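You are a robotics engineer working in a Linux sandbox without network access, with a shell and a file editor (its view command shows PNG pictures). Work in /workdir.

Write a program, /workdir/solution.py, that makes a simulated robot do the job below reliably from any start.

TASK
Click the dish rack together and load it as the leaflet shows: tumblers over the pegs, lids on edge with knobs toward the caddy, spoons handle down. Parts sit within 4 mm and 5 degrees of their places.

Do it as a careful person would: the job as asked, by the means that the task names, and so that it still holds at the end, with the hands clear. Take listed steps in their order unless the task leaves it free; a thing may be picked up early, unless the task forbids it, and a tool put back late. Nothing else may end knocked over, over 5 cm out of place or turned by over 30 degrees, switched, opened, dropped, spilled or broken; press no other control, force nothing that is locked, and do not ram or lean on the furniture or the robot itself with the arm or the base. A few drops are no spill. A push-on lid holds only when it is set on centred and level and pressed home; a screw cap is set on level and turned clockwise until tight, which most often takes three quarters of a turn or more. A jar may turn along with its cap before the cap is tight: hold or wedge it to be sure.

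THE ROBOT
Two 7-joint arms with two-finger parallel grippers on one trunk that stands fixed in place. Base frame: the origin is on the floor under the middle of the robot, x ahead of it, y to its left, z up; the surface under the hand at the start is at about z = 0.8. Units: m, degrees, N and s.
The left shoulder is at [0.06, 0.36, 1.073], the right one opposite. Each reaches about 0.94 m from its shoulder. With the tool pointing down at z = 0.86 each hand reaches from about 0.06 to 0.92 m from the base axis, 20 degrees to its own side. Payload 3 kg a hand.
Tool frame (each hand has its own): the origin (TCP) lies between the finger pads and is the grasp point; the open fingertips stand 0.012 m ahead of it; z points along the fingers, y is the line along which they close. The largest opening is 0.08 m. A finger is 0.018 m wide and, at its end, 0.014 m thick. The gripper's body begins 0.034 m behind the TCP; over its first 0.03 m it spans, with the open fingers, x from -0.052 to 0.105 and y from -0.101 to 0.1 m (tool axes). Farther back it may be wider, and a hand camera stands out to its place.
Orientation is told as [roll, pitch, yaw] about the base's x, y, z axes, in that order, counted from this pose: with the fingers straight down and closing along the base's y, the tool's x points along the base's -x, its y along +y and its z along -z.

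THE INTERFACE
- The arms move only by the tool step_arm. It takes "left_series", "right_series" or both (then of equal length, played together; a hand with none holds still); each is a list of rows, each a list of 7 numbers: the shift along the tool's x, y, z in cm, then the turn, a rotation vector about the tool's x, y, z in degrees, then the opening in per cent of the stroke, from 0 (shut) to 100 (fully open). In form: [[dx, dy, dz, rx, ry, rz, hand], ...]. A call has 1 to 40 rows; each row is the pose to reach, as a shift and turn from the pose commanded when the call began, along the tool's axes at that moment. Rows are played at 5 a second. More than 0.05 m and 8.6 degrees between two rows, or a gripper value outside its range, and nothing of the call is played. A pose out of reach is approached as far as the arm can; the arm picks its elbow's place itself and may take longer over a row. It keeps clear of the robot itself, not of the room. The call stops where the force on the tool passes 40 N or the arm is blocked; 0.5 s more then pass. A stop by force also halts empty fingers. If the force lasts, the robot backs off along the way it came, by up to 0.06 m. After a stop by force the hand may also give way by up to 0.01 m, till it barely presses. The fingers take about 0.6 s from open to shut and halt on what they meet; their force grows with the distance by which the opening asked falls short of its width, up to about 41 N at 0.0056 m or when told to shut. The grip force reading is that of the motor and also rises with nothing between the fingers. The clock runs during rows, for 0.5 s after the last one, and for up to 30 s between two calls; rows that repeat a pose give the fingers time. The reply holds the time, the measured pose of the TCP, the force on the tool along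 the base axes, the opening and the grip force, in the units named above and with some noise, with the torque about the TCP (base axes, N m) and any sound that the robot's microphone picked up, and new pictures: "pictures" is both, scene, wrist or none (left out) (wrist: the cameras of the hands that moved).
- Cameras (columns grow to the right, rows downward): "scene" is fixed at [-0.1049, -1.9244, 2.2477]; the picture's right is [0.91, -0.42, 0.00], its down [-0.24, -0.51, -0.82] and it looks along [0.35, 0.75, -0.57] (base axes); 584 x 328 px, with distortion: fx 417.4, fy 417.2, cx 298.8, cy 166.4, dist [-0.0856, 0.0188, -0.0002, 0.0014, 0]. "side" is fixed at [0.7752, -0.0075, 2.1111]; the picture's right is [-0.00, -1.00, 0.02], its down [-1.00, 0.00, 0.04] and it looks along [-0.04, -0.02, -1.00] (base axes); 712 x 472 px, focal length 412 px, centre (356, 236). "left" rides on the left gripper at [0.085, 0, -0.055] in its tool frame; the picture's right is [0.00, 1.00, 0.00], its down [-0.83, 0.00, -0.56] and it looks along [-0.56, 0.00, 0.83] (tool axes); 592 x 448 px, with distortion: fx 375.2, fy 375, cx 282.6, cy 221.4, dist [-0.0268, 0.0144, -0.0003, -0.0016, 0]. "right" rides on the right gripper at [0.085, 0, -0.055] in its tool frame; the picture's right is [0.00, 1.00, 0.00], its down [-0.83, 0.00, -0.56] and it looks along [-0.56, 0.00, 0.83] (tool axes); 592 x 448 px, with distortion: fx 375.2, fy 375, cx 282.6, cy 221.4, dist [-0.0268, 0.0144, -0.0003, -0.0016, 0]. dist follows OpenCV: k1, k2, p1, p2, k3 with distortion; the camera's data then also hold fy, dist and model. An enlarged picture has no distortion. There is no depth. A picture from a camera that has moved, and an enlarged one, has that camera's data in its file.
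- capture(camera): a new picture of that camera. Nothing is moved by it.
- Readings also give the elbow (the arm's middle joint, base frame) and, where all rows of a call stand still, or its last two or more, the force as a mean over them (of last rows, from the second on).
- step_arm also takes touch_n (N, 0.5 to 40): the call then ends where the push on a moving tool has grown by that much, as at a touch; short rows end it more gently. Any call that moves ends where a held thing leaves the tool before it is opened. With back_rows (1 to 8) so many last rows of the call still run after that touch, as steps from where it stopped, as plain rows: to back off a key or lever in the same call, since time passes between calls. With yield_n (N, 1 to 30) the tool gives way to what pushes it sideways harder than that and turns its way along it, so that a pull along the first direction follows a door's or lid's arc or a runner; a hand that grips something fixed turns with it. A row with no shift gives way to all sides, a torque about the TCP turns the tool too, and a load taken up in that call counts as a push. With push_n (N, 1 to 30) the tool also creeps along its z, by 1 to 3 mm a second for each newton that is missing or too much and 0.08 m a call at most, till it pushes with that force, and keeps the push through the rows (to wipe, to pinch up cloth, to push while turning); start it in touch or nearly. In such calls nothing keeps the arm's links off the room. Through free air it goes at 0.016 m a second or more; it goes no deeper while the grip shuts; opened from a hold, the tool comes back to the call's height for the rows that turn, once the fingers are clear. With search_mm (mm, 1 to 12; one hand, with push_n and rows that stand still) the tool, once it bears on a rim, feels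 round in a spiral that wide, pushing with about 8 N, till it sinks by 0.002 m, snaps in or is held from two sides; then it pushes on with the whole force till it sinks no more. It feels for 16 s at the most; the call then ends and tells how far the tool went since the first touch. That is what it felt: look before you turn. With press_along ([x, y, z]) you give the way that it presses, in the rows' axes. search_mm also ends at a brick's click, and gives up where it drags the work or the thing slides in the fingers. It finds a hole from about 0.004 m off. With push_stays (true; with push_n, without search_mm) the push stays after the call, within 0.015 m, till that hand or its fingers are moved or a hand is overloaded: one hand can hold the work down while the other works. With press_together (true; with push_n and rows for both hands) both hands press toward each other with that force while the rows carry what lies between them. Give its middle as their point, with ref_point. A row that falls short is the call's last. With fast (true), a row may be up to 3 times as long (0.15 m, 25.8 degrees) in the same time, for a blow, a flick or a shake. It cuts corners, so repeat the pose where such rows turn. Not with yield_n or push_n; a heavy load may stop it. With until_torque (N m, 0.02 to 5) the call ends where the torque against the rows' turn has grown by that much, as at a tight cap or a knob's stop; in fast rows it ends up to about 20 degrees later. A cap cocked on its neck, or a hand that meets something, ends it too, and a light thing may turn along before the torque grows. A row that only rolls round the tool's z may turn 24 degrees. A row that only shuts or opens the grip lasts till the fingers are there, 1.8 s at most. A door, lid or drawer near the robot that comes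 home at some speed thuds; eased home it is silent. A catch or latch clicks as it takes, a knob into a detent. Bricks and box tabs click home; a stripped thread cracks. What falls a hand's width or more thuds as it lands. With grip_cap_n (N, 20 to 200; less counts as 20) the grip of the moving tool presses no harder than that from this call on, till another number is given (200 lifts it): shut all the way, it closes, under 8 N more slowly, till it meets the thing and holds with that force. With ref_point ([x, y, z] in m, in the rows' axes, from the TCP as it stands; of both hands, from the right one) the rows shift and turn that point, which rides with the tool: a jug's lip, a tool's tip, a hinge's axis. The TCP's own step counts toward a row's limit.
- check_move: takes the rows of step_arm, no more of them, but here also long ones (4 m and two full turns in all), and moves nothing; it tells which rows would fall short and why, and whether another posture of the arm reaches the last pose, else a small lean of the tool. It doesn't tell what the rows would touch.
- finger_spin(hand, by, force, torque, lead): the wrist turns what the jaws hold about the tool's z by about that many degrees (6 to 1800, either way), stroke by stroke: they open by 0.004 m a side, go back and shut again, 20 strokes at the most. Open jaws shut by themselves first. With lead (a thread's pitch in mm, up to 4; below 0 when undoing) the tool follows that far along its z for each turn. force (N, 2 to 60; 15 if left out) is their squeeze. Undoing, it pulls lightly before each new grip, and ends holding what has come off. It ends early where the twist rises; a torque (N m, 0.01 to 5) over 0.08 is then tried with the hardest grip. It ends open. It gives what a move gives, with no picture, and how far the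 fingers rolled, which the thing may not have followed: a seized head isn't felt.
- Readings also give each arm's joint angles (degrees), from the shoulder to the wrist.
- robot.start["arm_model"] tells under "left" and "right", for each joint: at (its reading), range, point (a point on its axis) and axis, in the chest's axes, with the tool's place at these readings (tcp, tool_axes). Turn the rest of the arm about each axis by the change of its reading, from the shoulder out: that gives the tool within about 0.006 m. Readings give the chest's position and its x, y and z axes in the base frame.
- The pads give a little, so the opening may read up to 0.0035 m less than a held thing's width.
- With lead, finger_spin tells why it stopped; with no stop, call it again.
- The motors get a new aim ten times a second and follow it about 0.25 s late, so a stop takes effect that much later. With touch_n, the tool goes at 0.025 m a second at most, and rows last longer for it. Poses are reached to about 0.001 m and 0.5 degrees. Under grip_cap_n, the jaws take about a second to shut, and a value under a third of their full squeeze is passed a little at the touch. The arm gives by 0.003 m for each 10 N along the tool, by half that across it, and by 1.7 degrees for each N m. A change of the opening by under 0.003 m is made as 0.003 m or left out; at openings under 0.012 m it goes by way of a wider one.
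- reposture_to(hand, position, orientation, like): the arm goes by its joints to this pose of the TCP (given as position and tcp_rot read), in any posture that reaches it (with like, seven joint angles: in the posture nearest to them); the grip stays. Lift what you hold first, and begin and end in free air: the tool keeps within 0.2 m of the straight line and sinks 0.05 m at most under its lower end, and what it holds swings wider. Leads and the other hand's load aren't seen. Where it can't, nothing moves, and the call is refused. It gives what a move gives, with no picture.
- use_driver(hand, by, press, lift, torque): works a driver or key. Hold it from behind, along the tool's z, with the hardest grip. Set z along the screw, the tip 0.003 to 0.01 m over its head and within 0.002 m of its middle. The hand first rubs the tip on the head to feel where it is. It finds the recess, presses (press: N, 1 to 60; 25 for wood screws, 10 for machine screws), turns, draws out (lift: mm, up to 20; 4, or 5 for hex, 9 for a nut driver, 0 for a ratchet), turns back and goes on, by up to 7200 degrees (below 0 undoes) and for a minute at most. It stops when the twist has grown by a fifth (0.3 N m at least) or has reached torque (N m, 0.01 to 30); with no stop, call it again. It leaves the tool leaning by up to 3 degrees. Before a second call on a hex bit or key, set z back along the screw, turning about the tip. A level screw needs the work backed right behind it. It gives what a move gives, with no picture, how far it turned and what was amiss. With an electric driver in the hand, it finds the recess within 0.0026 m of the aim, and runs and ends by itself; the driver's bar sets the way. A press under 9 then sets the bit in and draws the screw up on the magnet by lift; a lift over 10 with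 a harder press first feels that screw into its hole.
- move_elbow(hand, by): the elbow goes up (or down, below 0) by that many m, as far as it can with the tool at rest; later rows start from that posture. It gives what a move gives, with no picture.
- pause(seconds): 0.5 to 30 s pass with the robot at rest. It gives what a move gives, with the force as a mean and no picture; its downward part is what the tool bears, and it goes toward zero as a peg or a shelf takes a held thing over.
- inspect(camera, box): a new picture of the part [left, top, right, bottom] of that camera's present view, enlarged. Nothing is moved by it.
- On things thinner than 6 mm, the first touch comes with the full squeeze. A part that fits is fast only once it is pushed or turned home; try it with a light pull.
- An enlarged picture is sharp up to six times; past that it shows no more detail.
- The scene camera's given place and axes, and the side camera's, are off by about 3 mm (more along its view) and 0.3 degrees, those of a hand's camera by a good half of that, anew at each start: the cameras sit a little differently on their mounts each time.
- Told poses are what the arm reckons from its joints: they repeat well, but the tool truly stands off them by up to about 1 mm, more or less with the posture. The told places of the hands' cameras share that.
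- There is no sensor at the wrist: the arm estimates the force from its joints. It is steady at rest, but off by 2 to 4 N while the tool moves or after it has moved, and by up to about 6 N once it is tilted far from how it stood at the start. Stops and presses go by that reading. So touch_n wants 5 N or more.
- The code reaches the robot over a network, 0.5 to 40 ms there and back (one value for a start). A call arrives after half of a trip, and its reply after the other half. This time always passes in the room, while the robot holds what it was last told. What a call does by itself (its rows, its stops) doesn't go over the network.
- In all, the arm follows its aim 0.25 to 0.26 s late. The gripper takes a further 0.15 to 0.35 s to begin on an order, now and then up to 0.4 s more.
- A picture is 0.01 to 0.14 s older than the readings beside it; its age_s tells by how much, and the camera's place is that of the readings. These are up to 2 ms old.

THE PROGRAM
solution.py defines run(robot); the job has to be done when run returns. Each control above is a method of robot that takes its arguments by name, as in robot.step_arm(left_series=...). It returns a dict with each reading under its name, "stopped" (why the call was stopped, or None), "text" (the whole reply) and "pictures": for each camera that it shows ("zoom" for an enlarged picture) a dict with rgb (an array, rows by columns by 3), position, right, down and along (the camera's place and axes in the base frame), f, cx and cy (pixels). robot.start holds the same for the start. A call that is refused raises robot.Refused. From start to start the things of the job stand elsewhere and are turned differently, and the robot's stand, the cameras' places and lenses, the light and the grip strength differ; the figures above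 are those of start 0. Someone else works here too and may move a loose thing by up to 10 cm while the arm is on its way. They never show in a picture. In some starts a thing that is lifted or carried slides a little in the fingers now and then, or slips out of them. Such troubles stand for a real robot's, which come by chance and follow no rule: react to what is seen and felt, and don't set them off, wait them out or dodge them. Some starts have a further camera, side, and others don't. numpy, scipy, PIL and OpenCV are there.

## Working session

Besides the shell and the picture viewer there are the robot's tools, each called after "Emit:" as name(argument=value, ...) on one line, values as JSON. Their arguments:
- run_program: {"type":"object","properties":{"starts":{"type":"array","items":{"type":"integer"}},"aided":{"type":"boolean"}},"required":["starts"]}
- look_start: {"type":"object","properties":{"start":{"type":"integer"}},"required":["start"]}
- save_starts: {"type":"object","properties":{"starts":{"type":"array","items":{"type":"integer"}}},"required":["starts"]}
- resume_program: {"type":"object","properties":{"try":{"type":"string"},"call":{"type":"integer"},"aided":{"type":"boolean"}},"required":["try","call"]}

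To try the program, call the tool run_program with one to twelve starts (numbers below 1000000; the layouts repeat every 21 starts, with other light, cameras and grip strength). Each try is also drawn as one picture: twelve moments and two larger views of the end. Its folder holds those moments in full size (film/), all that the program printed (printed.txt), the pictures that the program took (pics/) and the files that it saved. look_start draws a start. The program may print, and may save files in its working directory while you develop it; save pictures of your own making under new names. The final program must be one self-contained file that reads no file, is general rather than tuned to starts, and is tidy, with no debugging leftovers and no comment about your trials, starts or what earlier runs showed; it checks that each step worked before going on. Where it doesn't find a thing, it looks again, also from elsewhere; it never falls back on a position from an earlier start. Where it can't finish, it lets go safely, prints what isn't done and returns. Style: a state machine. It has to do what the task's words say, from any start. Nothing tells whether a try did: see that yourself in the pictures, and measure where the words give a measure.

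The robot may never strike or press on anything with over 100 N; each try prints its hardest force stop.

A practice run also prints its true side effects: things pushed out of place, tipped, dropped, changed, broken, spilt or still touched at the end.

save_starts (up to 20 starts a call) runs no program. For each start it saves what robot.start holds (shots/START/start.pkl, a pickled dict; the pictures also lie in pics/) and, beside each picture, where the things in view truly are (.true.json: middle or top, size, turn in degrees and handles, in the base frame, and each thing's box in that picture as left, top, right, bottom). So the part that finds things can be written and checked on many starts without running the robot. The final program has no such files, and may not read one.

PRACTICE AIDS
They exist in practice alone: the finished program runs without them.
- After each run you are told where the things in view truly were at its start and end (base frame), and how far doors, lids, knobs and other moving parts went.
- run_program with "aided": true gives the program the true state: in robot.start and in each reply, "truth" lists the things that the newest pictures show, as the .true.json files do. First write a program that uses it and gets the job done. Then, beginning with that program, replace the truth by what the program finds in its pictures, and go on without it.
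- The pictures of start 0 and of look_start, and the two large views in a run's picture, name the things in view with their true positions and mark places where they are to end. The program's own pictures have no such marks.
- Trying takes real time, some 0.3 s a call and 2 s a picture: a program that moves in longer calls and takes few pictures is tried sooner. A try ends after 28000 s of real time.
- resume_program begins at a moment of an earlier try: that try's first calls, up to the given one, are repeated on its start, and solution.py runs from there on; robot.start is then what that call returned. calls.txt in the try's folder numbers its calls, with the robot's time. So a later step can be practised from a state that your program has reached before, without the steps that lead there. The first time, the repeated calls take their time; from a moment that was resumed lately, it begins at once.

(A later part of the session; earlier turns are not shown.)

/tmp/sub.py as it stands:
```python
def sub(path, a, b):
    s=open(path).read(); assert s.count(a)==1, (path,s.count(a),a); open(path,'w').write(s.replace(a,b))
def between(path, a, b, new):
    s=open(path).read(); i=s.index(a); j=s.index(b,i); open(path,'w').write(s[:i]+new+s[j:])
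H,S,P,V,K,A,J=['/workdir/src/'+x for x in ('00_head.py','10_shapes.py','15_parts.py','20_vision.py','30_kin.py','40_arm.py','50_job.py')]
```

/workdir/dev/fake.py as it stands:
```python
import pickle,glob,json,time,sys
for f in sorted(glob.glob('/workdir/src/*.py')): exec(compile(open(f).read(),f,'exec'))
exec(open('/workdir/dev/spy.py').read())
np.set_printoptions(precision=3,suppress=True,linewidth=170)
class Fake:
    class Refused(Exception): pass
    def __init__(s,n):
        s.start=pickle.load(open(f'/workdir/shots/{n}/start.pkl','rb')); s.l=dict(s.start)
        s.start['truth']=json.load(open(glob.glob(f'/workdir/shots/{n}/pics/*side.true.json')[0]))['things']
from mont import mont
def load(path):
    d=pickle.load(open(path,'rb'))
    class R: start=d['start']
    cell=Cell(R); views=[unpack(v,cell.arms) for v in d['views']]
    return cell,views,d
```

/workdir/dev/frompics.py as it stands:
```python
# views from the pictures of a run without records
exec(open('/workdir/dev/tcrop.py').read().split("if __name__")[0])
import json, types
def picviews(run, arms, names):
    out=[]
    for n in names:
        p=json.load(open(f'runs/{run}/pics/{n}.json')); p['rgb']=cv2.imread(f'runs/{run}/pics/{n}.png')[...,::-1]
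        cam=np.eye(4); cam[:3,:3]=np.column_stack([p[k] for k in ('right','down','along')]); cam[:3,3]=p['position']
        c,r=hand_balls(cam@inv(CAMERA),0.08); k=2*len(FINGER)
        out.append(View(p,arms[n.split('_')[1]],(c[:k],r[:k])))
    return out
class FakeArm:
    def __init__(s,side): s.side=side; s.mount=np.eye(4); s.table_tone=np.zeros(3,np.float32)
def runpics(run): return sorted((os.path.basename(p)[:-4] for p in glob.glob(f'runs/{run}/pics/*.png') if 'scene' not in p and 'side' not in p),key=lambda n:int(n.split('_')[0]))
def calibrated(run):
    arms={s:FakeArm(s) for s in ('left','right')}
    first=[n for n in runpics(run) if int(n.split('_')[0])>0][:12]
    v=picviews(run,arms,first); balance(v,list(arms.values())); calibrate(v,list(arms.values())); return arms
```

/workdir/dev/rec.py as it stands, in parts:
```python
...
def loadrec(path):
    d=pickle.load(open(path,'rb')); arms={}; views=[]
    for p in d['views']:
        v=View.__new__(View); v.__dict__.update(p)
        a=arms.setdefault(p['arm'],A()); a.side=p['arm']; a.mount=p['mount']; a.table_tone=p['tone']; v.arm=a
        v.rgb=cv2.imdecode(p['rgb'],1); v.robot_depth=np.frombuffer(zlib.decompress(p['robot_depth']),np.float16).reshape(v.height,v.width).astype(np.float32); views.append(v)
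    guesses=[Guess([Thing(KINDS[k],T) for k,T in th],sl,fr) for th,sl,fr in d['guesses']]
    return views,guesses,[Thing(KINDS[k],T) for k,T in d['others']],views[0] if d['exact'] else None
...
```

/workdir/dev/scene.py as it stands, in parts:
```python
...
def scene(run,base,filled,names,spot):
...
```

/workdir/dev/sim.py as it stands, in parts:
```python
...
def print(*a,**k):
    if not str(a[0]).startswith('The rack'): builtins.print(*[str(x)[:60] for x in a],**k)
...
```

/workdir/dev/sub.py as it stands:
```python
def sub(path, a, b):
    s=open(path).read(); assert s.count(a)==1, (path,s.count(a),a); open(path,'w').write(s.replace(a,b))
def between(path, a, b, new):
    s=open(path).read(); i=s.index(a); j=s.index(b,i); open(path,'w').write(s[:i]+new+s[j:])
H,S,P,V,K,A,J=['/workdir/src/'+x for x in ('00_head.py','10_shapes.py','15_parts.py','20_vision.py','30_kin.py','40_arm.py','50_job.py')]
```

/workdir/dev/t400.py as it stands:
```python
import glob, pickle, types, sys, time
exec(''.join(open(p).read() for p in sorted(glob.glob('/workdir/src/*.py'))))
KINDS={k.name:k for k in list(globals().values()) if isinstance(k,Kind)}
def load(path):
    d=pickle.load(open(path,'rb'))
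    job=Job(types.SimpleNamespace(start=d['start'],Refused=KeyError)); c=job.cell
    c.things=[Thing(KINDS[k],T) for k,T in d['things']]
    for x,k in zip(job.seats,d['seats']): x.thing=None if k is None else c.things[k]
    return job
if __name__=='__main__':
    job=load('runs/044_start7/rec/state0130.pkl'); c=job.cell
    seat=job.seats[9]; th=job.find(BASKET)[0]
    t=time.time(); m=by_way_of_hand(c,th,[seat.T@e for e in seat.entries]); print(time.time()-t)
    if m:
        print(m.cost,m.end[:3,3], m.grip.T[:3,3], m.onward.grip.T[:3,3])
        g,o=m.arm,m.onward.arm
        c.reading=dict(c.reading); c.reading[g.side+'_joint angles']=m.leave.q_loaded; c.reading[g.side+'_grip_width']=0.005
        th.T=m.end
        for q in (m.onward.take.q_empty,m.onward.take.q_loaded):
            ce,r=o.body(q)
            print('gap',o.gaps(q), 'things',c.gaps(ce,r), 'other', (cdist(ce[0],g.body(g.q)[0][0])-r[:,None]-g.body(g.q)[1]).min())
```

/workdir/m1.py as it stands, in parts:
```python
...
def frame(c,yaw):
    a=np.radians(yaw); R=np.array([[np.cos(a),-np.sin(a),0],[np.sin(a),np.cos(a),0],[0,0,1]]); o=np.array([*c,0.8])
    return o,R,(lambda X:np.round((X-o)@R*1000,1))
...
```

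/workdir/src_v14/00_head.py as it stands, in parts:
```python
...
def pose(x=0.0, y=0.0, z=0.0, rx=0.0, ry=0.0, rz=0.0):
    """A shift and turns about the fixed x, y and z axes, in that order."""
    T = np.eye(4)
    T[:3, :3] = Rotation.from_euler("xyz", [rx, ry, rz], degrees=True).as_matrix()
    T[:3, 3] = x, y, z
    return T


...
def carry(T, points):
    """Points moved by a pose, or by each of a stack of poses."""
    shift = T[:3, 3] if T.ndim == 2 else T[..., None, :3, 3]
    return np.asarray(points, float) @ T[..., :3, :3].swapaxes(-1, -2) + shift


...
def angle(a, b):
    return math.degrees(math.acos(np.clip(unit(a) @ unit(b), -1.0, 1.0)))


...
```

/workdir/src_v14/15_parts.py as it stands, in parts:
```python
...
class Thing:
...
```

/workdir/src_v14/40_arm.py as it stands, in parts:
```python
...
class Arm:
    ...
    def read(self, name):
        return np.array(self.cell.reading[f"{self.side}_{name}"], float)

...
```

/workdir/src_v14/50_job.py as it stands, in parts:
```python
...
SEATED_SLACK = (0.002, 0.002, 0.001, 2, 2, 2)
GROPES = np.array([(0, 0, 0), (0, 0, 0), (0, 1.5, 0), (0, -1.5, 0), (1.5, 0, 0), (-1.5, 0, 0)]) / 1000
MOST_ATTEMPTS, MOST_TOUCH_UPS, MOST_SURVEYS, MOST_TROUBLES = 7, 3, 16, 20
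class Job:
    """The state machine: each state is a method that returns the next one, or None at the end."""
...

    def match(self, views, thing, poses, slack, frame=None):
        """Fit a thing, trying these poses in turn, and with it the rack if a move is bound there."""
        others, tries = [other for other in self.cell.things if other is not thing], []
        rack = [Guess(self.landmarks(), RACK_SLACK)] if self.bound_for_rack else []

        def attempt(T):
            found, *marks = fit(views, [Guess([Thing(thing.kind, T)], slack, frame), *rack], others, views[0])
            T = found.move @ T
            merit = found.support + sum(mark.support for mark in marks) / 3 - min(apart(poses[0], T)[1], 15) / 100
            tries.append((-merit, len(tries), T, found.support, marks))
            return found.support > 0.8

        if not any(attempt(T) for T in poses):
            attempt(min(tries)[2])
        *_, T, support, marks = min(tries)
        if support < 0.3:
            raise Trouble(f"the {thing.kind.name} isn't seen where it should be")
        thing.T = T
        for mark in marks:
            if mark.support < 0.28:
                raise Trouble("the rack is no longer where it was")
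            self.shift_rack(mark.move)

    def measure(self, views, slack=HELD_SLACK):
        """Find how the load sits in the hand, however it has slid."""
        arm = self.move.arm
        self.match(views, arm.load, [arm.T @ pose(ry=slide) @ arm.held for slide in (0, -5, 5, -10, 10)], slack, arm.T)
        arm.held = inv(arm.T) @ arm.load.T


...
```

```bash
cd /workdir && cat > /tmp/e1.py <<'E'
exec(open('/workdir/dev/sub.py').read())
sub(J,'''    def match(self, views, thing, poses, slack, frame=None):
        """Fit a thing, trying these poses in turn, and with it the rack if a move is bound there."""
''','''    def match(self, views, thing, poses, slack, frame=None, further=()):
        """Fit a thing, and with it the rack if a move is bound there.

        The poses are tried in turn, and the further ones if none of those is borne out well.
        """
''')
sub(J,'''        if not any(attempt(T) for T in poses):
            attempt(min(tries)[2])
''','''        if not any(map(attempt, poses)) and not (min(tries)[3] < 0.55 and any(map(attempt, further))):
            attempt(min(tries)[2])
''')
sub(J,'''        self.match(views, arm.load, [arm.T @ pose(ry=slide) @ arm.held for slide in (0, -5, 5, -10, 10)], slack, arm.T)
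''','''        turned, shifted_too = ([arm.T @ slide @ arm.held for slide in slides] for slides in (PIVOTS, SLIDES))
        self.match(views, arm.load, turned, slack, arm.T, shifted_too)
''')
sub(J,'''GROPES = ''','''PIVOTS = [pose(ry=turn) for turn in (0, -5, 5, -10, 10)]
SLIDES = [pose(ry=way) @ pose(z=far) @ pose(ry=-way) for far in (0.007, 0.014) for way in range(0, 360, 45)]
GROPES = ''')
E
python3 /tmp/e1.py; cat > dev/t441.py <<'E'
exec(open('/workdir/dev/rec.py').read())
import random, types, collections
cv2.setNumThreads(1)
kind=sys.argv[1]; n=int(sys.argv[2]); rng=np.random.default_rng(1)
files=[f for f in sorted(glob.glob(f'runs/0[456]*/rec/*align_{kind}.pkl'))]; random.Random(3).shuffle(files)
def measure(views,gs,others,T0,new):
    job=Job.__new__(Job); load=Thing(gs[0].things[0].kind,T0); frame=gs[0].frame
    arm=types.SimpleNamespace(T=frame,held=inv(frame)@T0,load=load)
    marks=gs[1].things if len(gs)>1 else []
    job.cell=types.SimpleNamespace(things=others+marks+[load]); job.move=types.SimpleNamespace(arm=arm)
    Job.bound_for_rack=bool(marks); job.landmarks=lambda: marks; out=[]
    job.shift_rack=lambda m: out.append(m)
    global SLIDES; keep=SLIDES
    if not new: SLIDES=[]
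    try: job.measure(views)
    except Trouble as e: return None
    finally: SLIDES=keep
    return (inv(out[0]) if out else np.eye(4)), load.T
res=collections.defaultdict(list)
for f in files[:n]:
    views,gs,others,exact=loadrec(f); th=gs[0].things[0]; frame=gs[0].frame
    ref=measure(views,gs,others,th.T,False)
    if ref is None: continue
    far=rng.uniform(0.004,0.014); way=rng.uniform(0,2*np.pi); ry=rng.uniform(-8,8)*(rng.random()<0.6)
    T0=frame@pose(far*np.cos(way),0,far*np.sin(way),ry=ry)@inv(frame)@ref[1]
    row=[]
    for new in (0,1):
        t=time.time(); r=measure(views,gs,others,T0,new)
        if r is None: row.append('trouble'); res[new].append('T'); continue
        A,B=r[0]@r[1],ref[0]@ref[1]; mid=th.kind.solid.middle
        d=norm(carry(A,mid)-carry(B,mid))*1000; a=angle(A[:3,2],B[:3,2])
        row.append('%.1fmm %.1f° %.0fs'%(d,a,time.time()-t)); res[new].append('ok' if d<2.5 and a<3 else 'BAD')
    print(f[5:],'%.0f %.0f %.0f'%(far*1000,np.degrees(way),ry),'|',*row,flush=True)
print(kind,[dict(collections.Counter(res[k])) for k in (0,1)])
E
export OMP_NUM_THREADS=1; (timeout 550 python3 dev/t441.py lid 30 > /tmp/a1.txt 2>&1 &) ; timeout 550 python3 dev/t441.py tumbler 30 > /tmp/a2.txt 2>&1; sleep 20; cat /tmp/a1.txt /tmp/a2.txt
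```

```text
061_start346/rec/0197_align_lid.pkl 9 342 -0 | 5.6mm 1.2° 1s 0.0mm 0.0° 5s
Traceback (most recent call last):
  File "/workdir/dev/t441.py", line 21, in <module>
    views,gs,others,exact=loadrec(f); th=gs[0].things[0]; frame=gs[0].frame
                          ~~~~~~~^^^
  File "<string>", line 10, in loadrec
TypeError: 'numpy.ndarray' object is not callable
042_start14/rec/0299_align_tumbler.pkl 9 342 -0 | 0.4mm 0.5° 1s 0.4mm 0.5° 1s
Traceback (most recent call last):
  File "/workdir/dev/t441.py", line 21, in <module>
    views,gs,others,exact=loadrec(f); th=gs[0].things[0]; frame=gs[0].frame
                          ~~~~~~~^^^
  File "<string>", line 10, in loadrec
TypeError: 'numpy.ndarray' object is not callable
```

```bash
cd /workdir && sed -i 's/A,B=r\[0\]@r\[1\],ref\[0\]@ref\[1\]/P_,Q_=r[0]@r[1],ref[0]@ref[1]/; s/norm(carry(A,mid)-carry(B,mid))\*1000; a=angle(A\[:3,2\],B\[:3,2\])/norm(carry(P_,mid)-carry(Q_,mid))*1000; a=angle(P_[:3,2],Q_[:3,2])/' dev/t441.py; export OMP_NUM_THREADS=1; timeout 550 python3 dev/t441.py lid 40 > /tmp/a1.txt 2>&1 & cd /workdir; OMP_NUM_THREADS=1 timeout 550 python3 dev/t441.py tumbler 40 > /tmp/a2.txt 2>&1; wait; cat /tmp/a1.txt /tmp/a2.txt
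```

```text
061_start346/rec/0197_align_lid.pkl 9 342 -0 | 5.6mm 1.2° 1s 0.0mm 0.0° 6s
054_start338/rec/0244_align_lid.pkl 7 152 5 | 0.1mm 0.1° 2s 0.1mm 0.1° 2s
054_start329/rec/0399_align_lid.pkl 9 10 4 | 6.4mm 5.9° 2s 0.1mm 0.1° 7s
061_start344/rec/0271_align_lid.pkl 7 284 -3 | 0.1mm 0.0° 2s 0.5mm 0.1° 6s
042_start20/rec/0615_align_lid.pkl 5 145 -5 | 0.0mm 0.0° 2s 0.0mm 0.0° 2s
064_start345/rec/0409_align_lid.pkl 12 101 -0 | 0.1mm 0.0° 2s 0.0mm 0.1° 7s
053_start328/rec/0249_align_lid.pkl 14 261 1 | 13.7mm 11.3° 2s 0.0mm 0.0° 7s
042_start18/rec/0484_align_lid.pkl 6 349 0 | 0.0mm 0.0° 2s 0.0mm 0.0° 2s
053_start336/rec/0197_align_lid.pkl 10 280 0 | 0.1mm 0.0° 2s 0.0mm 0.0° 7s
063_start344/rec/0409_align_lid.pkl 4 190 -1 | 0.1mm 0.1° 2s 0.1mm 0.1° 2s
064_start349/rec/0399_align_lid.pkl 10 307 1 | 10.7mm 5.4° 2s 0.0mm 0.0° 7s
054_start325/rec/0562_align_lid.pkl 12 183 0 | trouble 0.6mm 2.6° 8s
054_start341/rec/0247_align_lid.pkl 5 295 0 | 0.0mm 0.0° 2s 0.0mm 0.0° 2s
062_start342/rec/0226_align_lid.pkl 6 289 -5 | 0.0mm 0.0° 2s 0.0mm 0.0° 2s
054_start320/rec/0453_align_lid.pkl 13 310 6 | 5.9mm 2.8° 2s 0.2mm 0.2° 8s
042_start14/rec/0430_align_lid.pkl 7 3 0 | 4.8mm 1.0° 2s 0.0mm 0.0° 8s
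040_start225/rec/0443_align_lid.pkl 12 101 -0 | 0.1mm 0.0° 2s 0.1mm 0.0° 8s
063_start346/rec/0366_align_lid.pkl 12 347 -6 | 9.8mm 3.9° 2s 0.1mm 0.2° 8s
053_start330/rec/0197_align_lid.pkl 13 152 1 | 6.2mm 0.3° 2s 1.0mm 0.9° 8s
054_start330/rec/0337_align_lid.pkl 11 331 0 | 9.5mm 5.0° 3s 0.0mm 0.0° 9s
054_start335/rec/0397_align_lid.pkl 11 88 4 | 9.3mm 6.8° 2s 0.3mm 0.4° 8s
040_start228/rec/0328_align_lid.pkl 12 23 5 | trouble 0.1mm 0.0° 6s
063_start344/rec/0383_align_lid.pkl 8 114 3 | 0.1mm 0.0° 2s 0.1mm 0.0° 2s
054_start335/rec/0299_align_lid.pkl 8 2 -4 | 6.9mm 3.6° 2s 0.0mm 0.0° 9s
053_start336/rec/0224_align_lid.pkl 5 228 -0 | 0.1mm 0.1° 2s 0.1mm 0.0° 8s
054_start330/rec/0460_align_lid.pkl 11 155 0 | 0.2mm 0.1° 2s 0.2mm 0.1° 8s
054_start341/rec/0193_align_lid.pkl 12 123 1 | 0.1mm 0.1° 3s 0.1mm 0.1° 9s
042_start0/rec/0565_align_lid.pkl 14 88 -4 | trouble 0.0mm 0.0° 7s
054_start327/rec/0233_align_lid.pkl 7 275 3 | 0.0mm 0.0° 2s 0.0mm 0.0° 2s
053_start330/rec/0219_align_lid.pkl 8 152 3 | 0.0mm 0.0° 2s 0.0mm 0.0° 2s
042_start17/rec/0440_align_lid.pkl 10 302 4 | 8.5mm 3.8° 2s 8.5mm 3.8° 2s
054_start323/rec/0572_align_lid.pkl 8 132 -6 | 0.3mm 0.1° 2s 0.3mm 0.1° 2s
054_start331/rec/0271_align_lid.pkl 7 113 -3 | 0.1mm 0.0° 2s 0.1mm 0.0° 2s
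054_start341/rec/0271_align_lid.pkl 14 279 0 | 13.2mm 6.2° 3s 0.1mm 0.0° 9s
063_start345/rec/0452_align_lid.pkl 10 330 3 | 0.7mm 0.7° 2s 0.1mm 0.1° 8s
054_start323/rec/0222_align_lid.pkl 5 176 -5 | 0.0mm 0.0° 2s 0.0mm 0.0° 2s
054_start325/rec/0430_align_lid.pkl 9 283 -0 | 5.4mm 4.6° 3s 0.3mm 2.5° 9s
040_start225/rec/0446_align_lid.pkl 9 54 7 | 8.3mm 6.7° 2s 0.3mm 0.4° 9s
054_start341/rec/0196_align_lid.pkl 7 305 -0 | 3.0mm 2.6° 3s 0.0mm 0.0° 10s
054_start341/rec/0635_align_lid.pkl 6 141 -0 | 0.1mm 0.1° 2s 0.1mm 0.1° 3s
lid [{'BAD': 16, 'ok': 21, 'T': 3}, {'ok': 39, 'BAD': 1}]
042_start14/rec/0299_align_tumbler.pkl 9 342 -0 | 0.4mm 0.5° 1s 0.4mm 0.5° 1s
040_start223/rec/0180_align_tumbler.pkl 7 152 5 | 0.1mm 0.0° 1s 0.1mm 0.0° 1s
040_start215/rec/0187_align_tumbler.pkl 9 10 4 | 0.2mm 0.0° 0s 0.2mm 0.0° 0s
040_start222/rec/0294_align_tumbler.pkl 7 284 -3 | 1.2mm 2.4° 1s 0.0mm 0.0° 4s
063_start346/rec/0131_align_tumbler.pkl 5 145 -5 | 0.1mm 0.0° 1s 0.1mm 0.0° 1s
063_start345/rec/0179_align_tumbler.pkl 12 101 -0 | 3.8mm 0.8° 1s 0.0mm 0.0° 2s
042_start17/rec/0322_align_tumbler.pkl 14 261 1 | 3.9mm 5.6° 1s 0.2mm 0.0° 1s
040_start213/rec/0127_align_tumbler.pkl 6 349 0 | 0.0mm 0.1° 1s 0.0mm 0.1° 1s
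042_start17/rec/0241_align_tumbler.pkl 10 280 0 | 2.8mm 4.3° 1s 2.8mm 4.3° 1s
040_start219/rec/0150_align_tumbler.pkl 4 190 -1 | 0.1mm 0.8° 1s 0.1mm 0.8° 1s
040_start222/rec/0323_align_tumbler.pkl 10 307 1 | 0.1mm 0.1° 1s 0.2mm 0.1° 5s
064_start345/rec/0207_align_tumbler.pkl 12 183 0 | 1.9mm 1.7° 1s 0.0mm 0.0° 4s
042_start1/rec/0134_align_tumbler.pkl 5 295 0 | 0.1mm 0.2° 1s 0.1mm 0.2° 1s
040_start225/rec/0245_align_tumbler.pkl 6 289 -5 | 0.1mm 0.1° 1s 0.1mm 0.1° 1s
042_start18/rec/0175_align_tumbler.pkl 13 310 6 | 0.5mm 0.0° 1s 0.5mm 0.0° 1s
040_start217/rec/0252_align_tumbler.pkl 7 3 0 | 0.1mm 0.1° 1s 0.1mm 0.1° 1s
042_start2/rec/0152_align_tumbler.pkl 12 101 -0 | 0.2mm 0.0° 1s 0.2mm 0.0° 1s
063_start342/rec/0263_align_tumbler.pkl 12 347 -6 | 0.4mm 0.0° 1s 0.4mm 0.0° 1s
042_start14/rec/0274_align_tumbler.pkl 13 152 1 | 3.5mm 0.6° 1s 0.2mm 0.0° 2s
040_start210/rec/0397_align_tumbler.pkl 11 331 0 | 0.3mm 0.0° 0s 0.3mm 0.0° 0s
063_start344/rec/0234_align_tumbler.pkl 11 88 4 | trouble 0.3mm 0.2° 5s
042_start14/rec/0355_align_tumbler.pkl 12 23 5 | trouble 0.2mm 0.0° 3s
064_start345/rec/0182_align_tumbler.pkl 8 114 3 | 1.6mm 0.6° 1s 1.6mm 0.6° 1s
040_start217/rec/0320_align_tumbler.pkl 8 2 -4 | 0.1mm 0.0° 1s 0.1mm 0.0° 5s
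042_start14/rec/0325_align_tumbler.pkl 5 228 -0 | 1.3mm 2.7° 1s 1.3mm 2.7° 1s
042_start14/rec/0182_align_tumbler.pkl 11 155 0 | 2.5mm 1.1° 1s 0.1mm 0.1° 5s
040_start217/rec/0227_align_tumbler.pkl 12 123 1 | 2.1mm 1.0° 1s 2.1mm 1.0° 1s
042_start20/rec/0562_align_tumbler.pkl 14 88 -4 | trouble 0.1mm 0.1° 5s
040_start213/rec/0177_align_tumbler.pkl 7 275 3 | 0.1mm 0.0° 0s 0.1mm 0.0° 0s
064_start349/rec/0280_align_tumbler.pkl 8 152 3 | 0.0mm 0.0° 1s 0.0mm 0.0° 1s
063_start344/rec/0237_align_tumbler.pkl 10 302 4 | 0.1mm 0.0° 1s 0.1mm 0.0° 6s
040_start215/rec/0161_align_tumbler.pkl 8 132 -6 | 0.1mm 0.0° 1s 0.1mm 0.0° 1s
042_start0/rec/0358_align_tumbler.pkl 7 113 -3 | 0.2mm 0.1° 2s 0.2mm 0.1° 2s
040_start213/rec/0124_align_tumbler.pkl 14 279 0 | 0.6mm 1.4° 1s 0.6mm 1.5° 5s
063_start346/rec/0262_align_tumbler.pkl 10 330 3 | 0.5mm 0.0° 0s 0.5mm 0.0° 0s
063_start342/rec/0132_align_tumbler.pkl 5 176 -5 | 0.1mm 0.1° 1s 0.1mm 0.1° 1s
040_start213/rec/0202_align_tumbler.pkl 9 283 -0 | 2.1mm 1.5° 1s 2.1mm 1.5° 1s
040_start217/rec/0179_align_tumbler.pkl 9 54 7 | 0.1mm 0.2° 1s 0.0mm 0.0° 5s
042_start20/rec/0494_align_tumbler.pkl 7 305 -0 | 0.2mm 0.0° 0s 0.2mm 0.0° 0s
064_start342/rec/0183_align_tumbler.pkl 6 141 -0 | 0.2mm 0.0° 0s 0.2mm 0.0° 0s
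tumbler [{'ok': 33, 'BAD': 4, 'T': 3}, {'ok': 39, 'BAD': 1}]
```

```bash
cd /workdir && sed -i 's/min(tries)\[3\] < 0.55/min(tries)[3] < 0.62/' src/50_job.py && export OMP_NUM_THREADS=1; (timeout 560 python3 dev/t441.py spoon 40 > /tmp/a1.txt 2>&1; timeout 200 python3 dev/t441.py caddy 14 > /tmp/a3.txt 2>&1 ) & cd /workdir; OMP_NUM_THREADS=1 timeout 250 python3 dev/t441.py panel 24 > /tmp/a2.txt 2>&1;  OMP_NUM_THREADS=1 timeout 300 python3 dev/t441.py basket 14 > /tmp/a4.txt 2>&1; wait; for f in 1 2 3 4; do awk '/trouble/ || /^[a-z]/ || ($6+0>2) || ($9+0>2)' /tmp/a$f.txt; done
```

```text
040_start210/rec/0755_align_spoon.pkl 9 342 -0 | 4.1mm 0.2° 0s 4.1mm 0.2° 0s
054_start329/rec/1043_align_spoon.pkl 7 152 5 | 3.2mm 0.4° 0s 3.2mm 0.4° 0s
053_start336/rec/0379_align_spoon.pkl 9 10 4 | 7.6mm 0.3° 1s 7.6mm 0.3° 0s
040_start222/rec/0640_align_spoon.pkl 14 261 1 | 4.2mm 3.6° 2s 4.2mm 3.6° 2s
062_start346/rec/0461_align_spoon.pkl 12 183 0 | 11.2mm 0.2° 0s 11.2mm 0.2° 0s
063_start344/rec/0540_align_spoon.pkl 13 310 6 | 12.2mm 1.9° 2s 12.2mm 1.9° 2s
054_start325/rec/0619_align_spoon.pkl 12 347 -6 | 9.5mm 0.5° 1s 9.5mm 0.5° 1s
053_start328/rec/0329_align_spoon.pkl 11 331 0 | 7.2mm 0.3° 0s 7.2mm 0.3° 0s
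053_start336/rec/0382_align_spoon.pkl 12 23 5 | 10.1mm 4.1° 1s 10.1mm 4.1° 1s
053_start325/rec/0316_align_spoon.pkl 8 114 3 | 3.9mm 1.3° 0s 3.9mm 1.3° 0s
053_start341/rec/0383_align_spoon.pkl 8 2 -4 | 5.9mm 0.2° 0s 5.9mm 0.2° 0s
062_start346/rec/0775_align_spoon.pkl 11 155 0 | 8.1mm 0.3° 0s 8.1mm 0.3° 0s
040_start223/rec/0455_align_spoon.pkl 12 123 1 | 2.5mm 0.4° 1s 2.5mm 0.4° 1s
040_start228/rec/0561_align_spoon.pkl 14 88 -4 | 9.6mm 3.4° 1s 9.6mm 3.4° 2s
063_start342/rec/0586_align_spoon.pkl 7 275 3 | 6.5mm 6.5° 2s 0.4mm 0.1° 7s
053_start328/rec/0300_align_spoon.pkl 14 279 0 | 4.5mm 4.0° 1s 4.5mm 4.0° 1s
064_start345/rec/0667_align_spoon.pkl 10 330 3 | 3.0mm 0.2° 1s 3.0mm 0.2° 1s
053_start325/rec/0343_align_spoon.pkl 9 54 7 | 6.7mm 0.1° 1s 6.7mm 0.1° 1s
spoon [{'BAD': 17, 'ok': 23}, {'BAD': 16, 'ok': 24}]
040_start226/rec/0063_align_panel.pkl 14 261 1 | 2.3mm 0.8° 1s 2.3mm 0.8° 1s
042_start19/rec/0097_align_panel.pkl 13 152 1 | 3.7mm 0.4° 1s 3.7mm 0.4° 1s
panel [{'ok': 23, 'BAD': 1}, {'ok': 23, 'BAD': 1}]
053_start335/rec/0324_align_caddy.pkl 12 101 -0 | 9.1mm 3.3° 2s 0.1mm 0.1° 3s
062_start345/rec/0312_align_caddy.pkl 14 261 1 | 10.4mm 2.3° 1s 0.4mm 0.2° 5s
053_start328/rec/0278_align_caddy.pkl 10 307 1 | 8.2mm 1.0° 2s 8.2mm 1.0° 2s
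053_start323/rec/0311_align_caddy.pkl 12 183 0 | 11.2mm 0.7° 2s 11.2mm 0.7° 2s
caddy [{'ok': 10, 'BAD': 4}, {'ok': 12, 'BAD': 2}]
042_start19/rec/0428_align_basket.pkl 12 183 0 | 10.7mm 0.6° 2s 0.0mm 0.0° 8s
basket [{'ok': 13, 'BAD': 1}, {'ok': 14}]
```

```bash
cd /workdir && cat dev/ends.py; python3 dev/ends.py 065; cat runs/065_start364/printed.txt; wc -l runs/065_start364/calls.txt; ls runs/065_start364/pics | grep png | tail -40 | tr '\n' ' '
```

```text
import sys, cv2, glob, os, numpy as np
ims=[]
for run in sorted(glob.glob(f'/workdir/runs/{sys.argv[1]}_start*')):
    names=sorted((os.path.basename(p) for p in glob.glob(run+'/pics/*_left.png')),key=lambda n:int(n.split('_')[0]))
    im=cv2.imread(run+'/pics/'+names[-1]); im=np.uint8(255*(im/255.)**0.75); cv2.putText(im,run.split('start')[1],(5,24),0,0.9,(0,255,255),2); ims.append(im)
while len(ims)%3: ims.append(np.zeros_like(ims[0]))
cv2.imwrite('/workdir/v/c.png',np.vstack([np.hstack(ims[k:k+3]) for k in range(0,len(ims),3)]))
Not done: spoon 1 (in, but askew)
627 runs/065_start364/calls.txt
529_right.png 530_left.png 536_right.png 537_left.png 544_right.png 546_right.png 557_right.png 558_left.png 560_right.png 561_left.png 568_right.png 569_left.png 575_right.png 577_right.png 588_right.png 589_left.png 591_right.png 592_left.png 599_right.png 600_left.png 606_right.png 609_right.png 621_right.png 622_left.png 624_right.png 625_left.png 631_right.png 632_left.png 639_right.png 641_right.png 653_right.png 654_left.png 656_right.png 657_left.png 663_right.png 664_left.png 671_left.png 673_left.png 677_right.png 679_right.png 
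```

View /workdir/v/c.png

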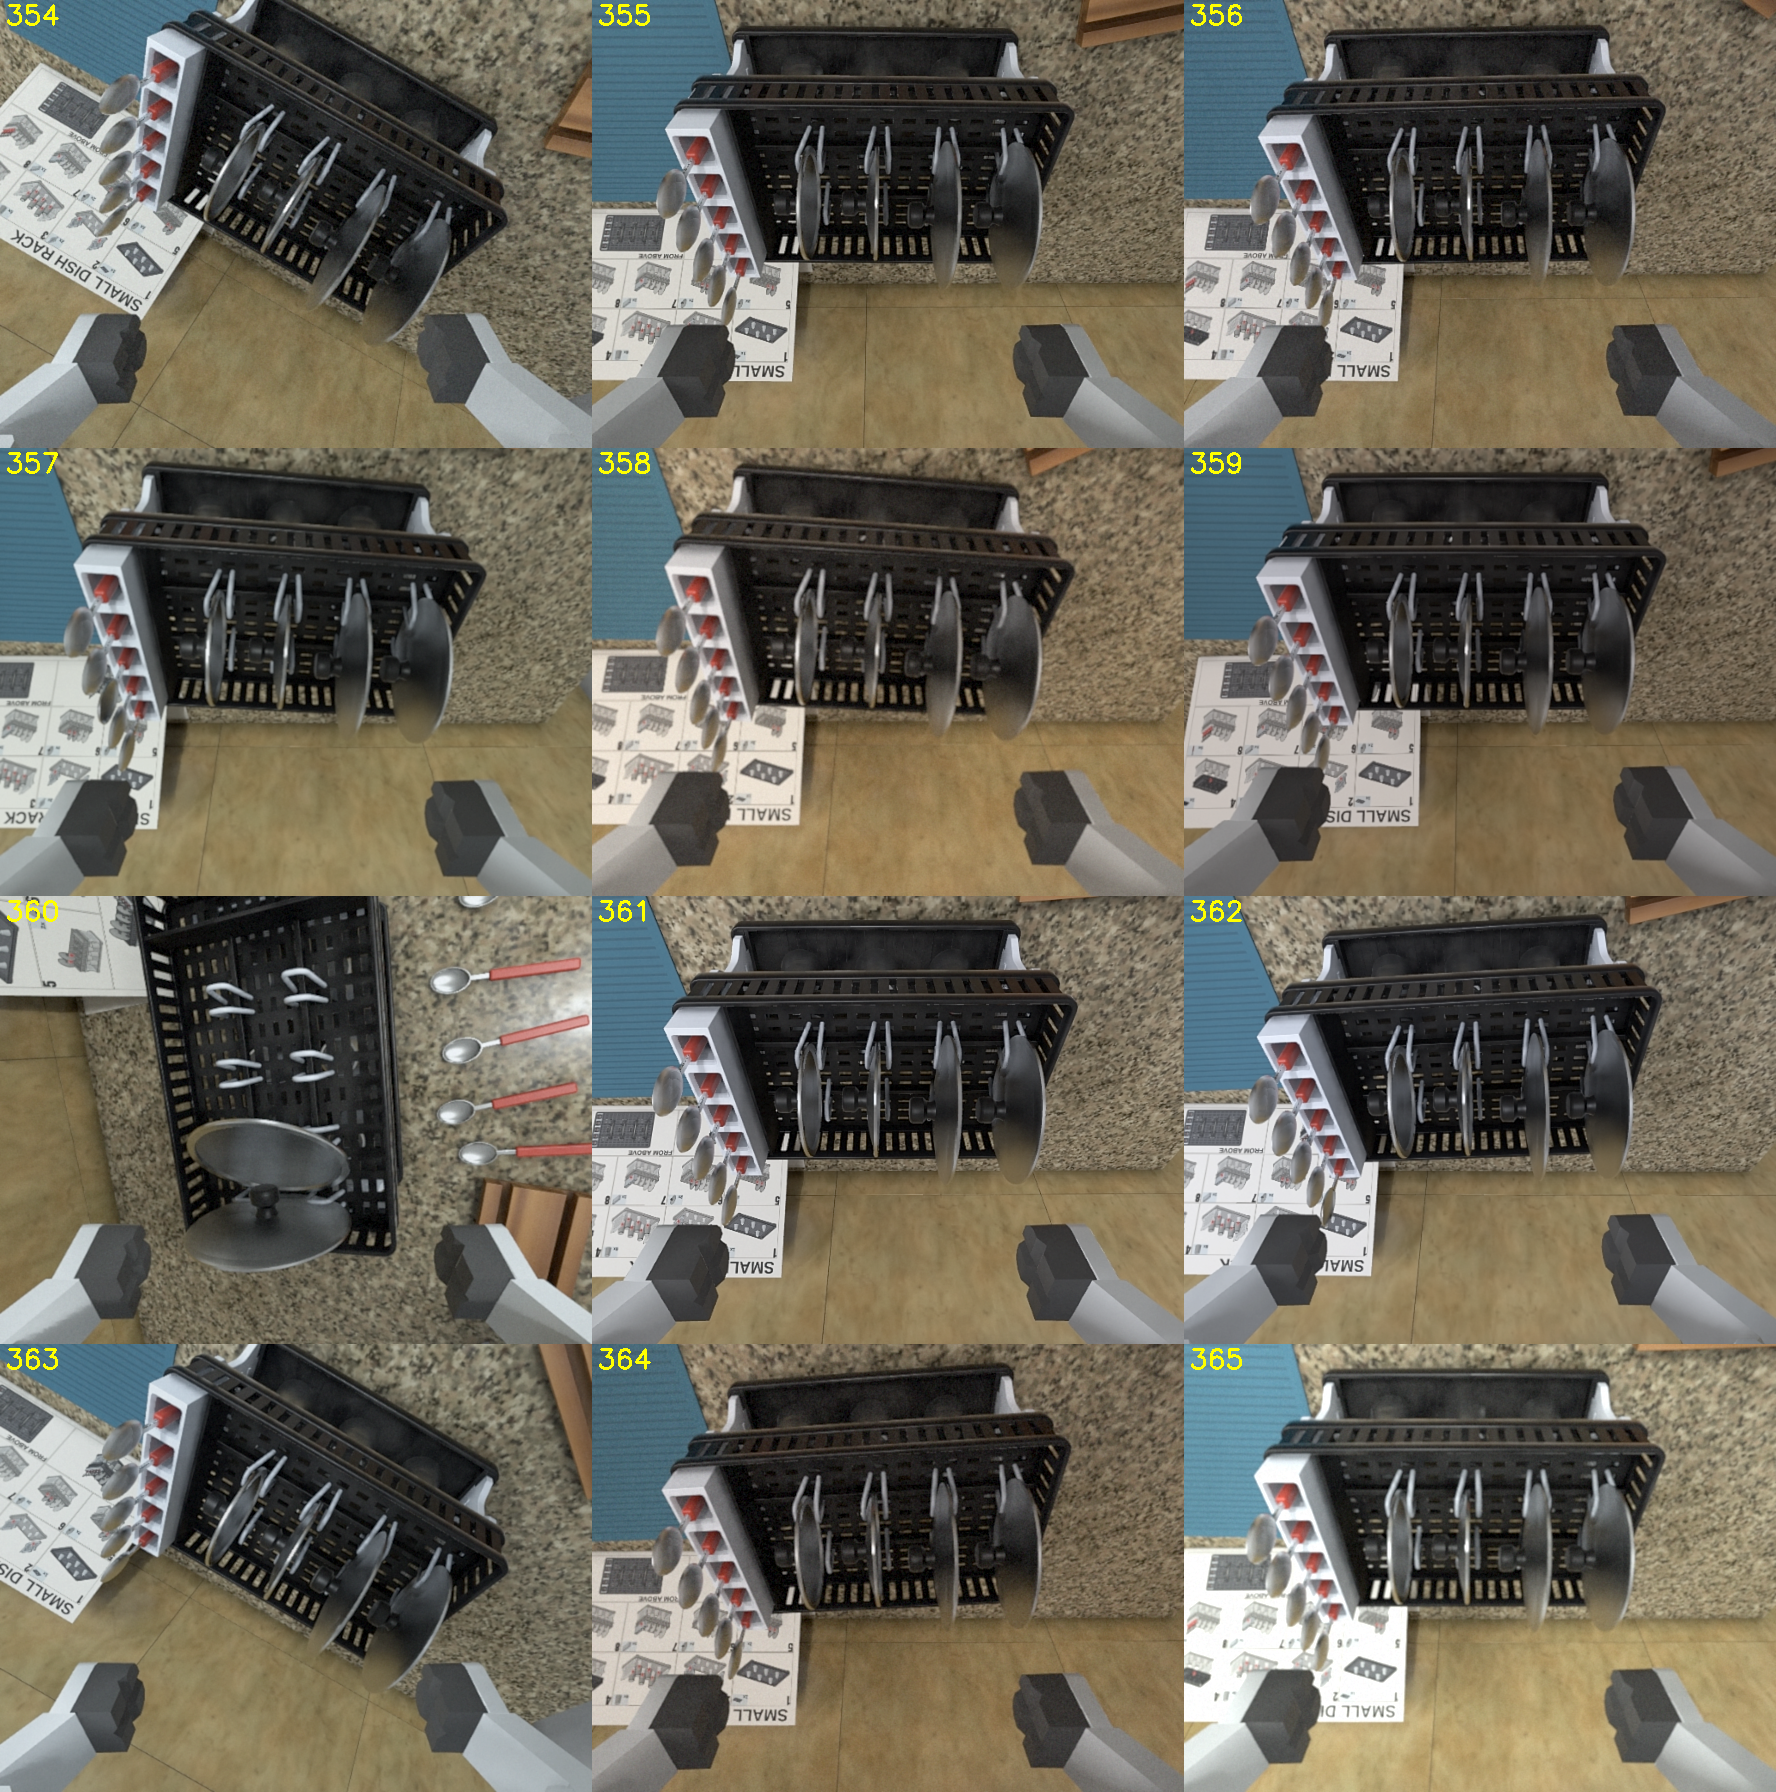

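```bash
cd /workdir && cat dev/t426.py; cat dev/pics3.py; sed -n 480,627p runs/065_start364/calls.txt | cut -c1-110 | head -20; ls runs/065_start364
```

```text
exec(open('/workdir/dev/t400.py').read().split("if __name__")[0])
path=sys.argv[1]
job=load(path); c=job.cell; seats=job.seats[:3]+job.seats[9:]; job.seats=seats
for s in seats:
    if s.roomy: s.thing.T=s.T
def attempt(seat):
    th=seat.thing; seat.touch_ups=0
    for o in seats:
        if o is not seat: o.touch_ups=3
    ok=job.plan_touch_up(); seat.thing=th
    if not ok: return '--------' if seat.askew else 'square  '
    m=job.move; return '%s%2d/%4.1f'%(m.arm.side[0],[g is m.grip for g in [*th.kind.grips,*th.kind.spares]].index(True),m.cost)
L=[(5.2,0),(-5.2,0),(7.5,0),(-7.5,0),(10,0),(-10,0),(0,5),(0,-5),(6.5,5),(6.5,-5),(-6.5,5),(-6.5,-5)]
for s in seats:
    if not s.roomy: continue
    out=[]; t=time.time()
    for lean in ([pose(rx=a,ry=b) for a,b in L]+[pose(rz=20)] if s.kind is SPOON else s.leans[1:]):
        s.thing.T=s.T@lean; out.append(attempt(s))
    s.thing.T=s.T; print(s.name,*out,'%.1fs'%((time.time()-t)/len(out)))
s,a,b=seats[-3],seats[-4],seats[-2]
for ra,rb in ((-5,0),(-5,5),(5,5)):
    a.thing.T,b.thing.T=a.T@pose(ry=-ra),b.T@pose(ry=-rb); out=[]
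    for lean in [pose(rx=x,ry=y) for x,y in L]:
        s.thing.T=s.T@lean; out.append(attempt(s))
    print('neighbours',ra,rb,*out)
import sys, cv2, numpy as np
run=sys.argv[1]; ims=[]
for n in sys.argv[2:]:
    im=cv2.imread(f'/workdir/runs/{run}/pics/{n}.png'); cv2.putText(im,n,(5,20),0,0.6,(0,255,255),2); ims.append(im)
while len(ims)%3: ims.append(np.zeros_like(ims[0]))
cv2.imwrite('/workdir/v/c.png',np.vstack([np.hstack(ims[k:k+3]) for k in range(0,len(ims),3)]))
480 696.9 s capture
481 696.9 s capture
482 698.8 s step_arm
483 698.8 s capture
484 698.8 s capture
485 699.7 s step_arm
486 703.8 s step_arm
487 704.9 s step_arm
488 706.0 s step_arm
489 707.5 s step_arm
490 707.5 s capture
491 707.5 s capture
492 739.7 s reposture_to
493 742.0 s reposture_to
494 746.0 s reposture_to
495 749.5 s reposture_to
496 750.7 s reposture_to
497 750.7 s capture
498 752.2 s step_arm
499 752.2 s capture
calls.txt
film
film.png
pics
printed.txt
solution.py
```

```bash
cd /workdir && cat > dev/t442.py <<'E'
exec(open('/workdir/dev/scene.py').read())
run='065_start364'; arms=calibrated(run)
print(open(f'runs/{run}/calls.txt').read()[-300:])
names=runpics(run); print(names[-50:])
E
python3 dev/t442.py; python3 dev/pics3.py 065_start364 537_left 569_left 600_left 632_left 664_left 671_left 673_left 677_right 679_right; python3 - <<'E'
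import json
print(json.load(open('/workdir/runs/065_start364/pics/671_left.json')))
E
```

```text
15 972.1 s reposture_to
616 972.1 s capture
617 974.3 s reposture_to
618 974.3 s capture
619 978.2 s reposture_to
620 978.9 s step_arm
621 981.8 s reposture_to
622 981.8 s capture
623 985.0 s reposture_to
624 985.0 s capture
625 987.6 s reposture_to
626 996.8 s reposture_to
627 997.5 s reposture_to

['498_right', '499_left', '501_right', '502_left', '508_right', '509_left', '514_right', '516_right', '526_right', '527_left', '529_right', '530_left', '536_right', '537_left', '544_right', '546_right', '557_right', '558_left', '560_right', '561_left', '568_right', '569_left', '575_right', '577_right', '588_right', '589_left', '591_right', '592_left', '599_right', '600_left', '606_right', '609_right', '621_right', '622_left', '624_right', '625_left', '631_right', '632_left', '639_right', '641_right', '653_right', '654_left', '656_right', '657_left', '663_right', '664_left', '671_left', '673_left', '677_right', '679_right']
{'position': [0.5155, 0.0876, 1.2685], 'right': [0.5715, 0.8206, 0.0009], 'down': [0.4728, -0.3302, 0.817], 'along': [0.6707, -0.4665, -0.5767], 'f': 375.2, 'cx': 282.6, 'cy': 221.4, 'fy': 375.0, 'dist': [-0.0268, 0.0144, -0.0003, -0.0016, 0], 'model': 'radial', 'age_s': 0.039}
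```

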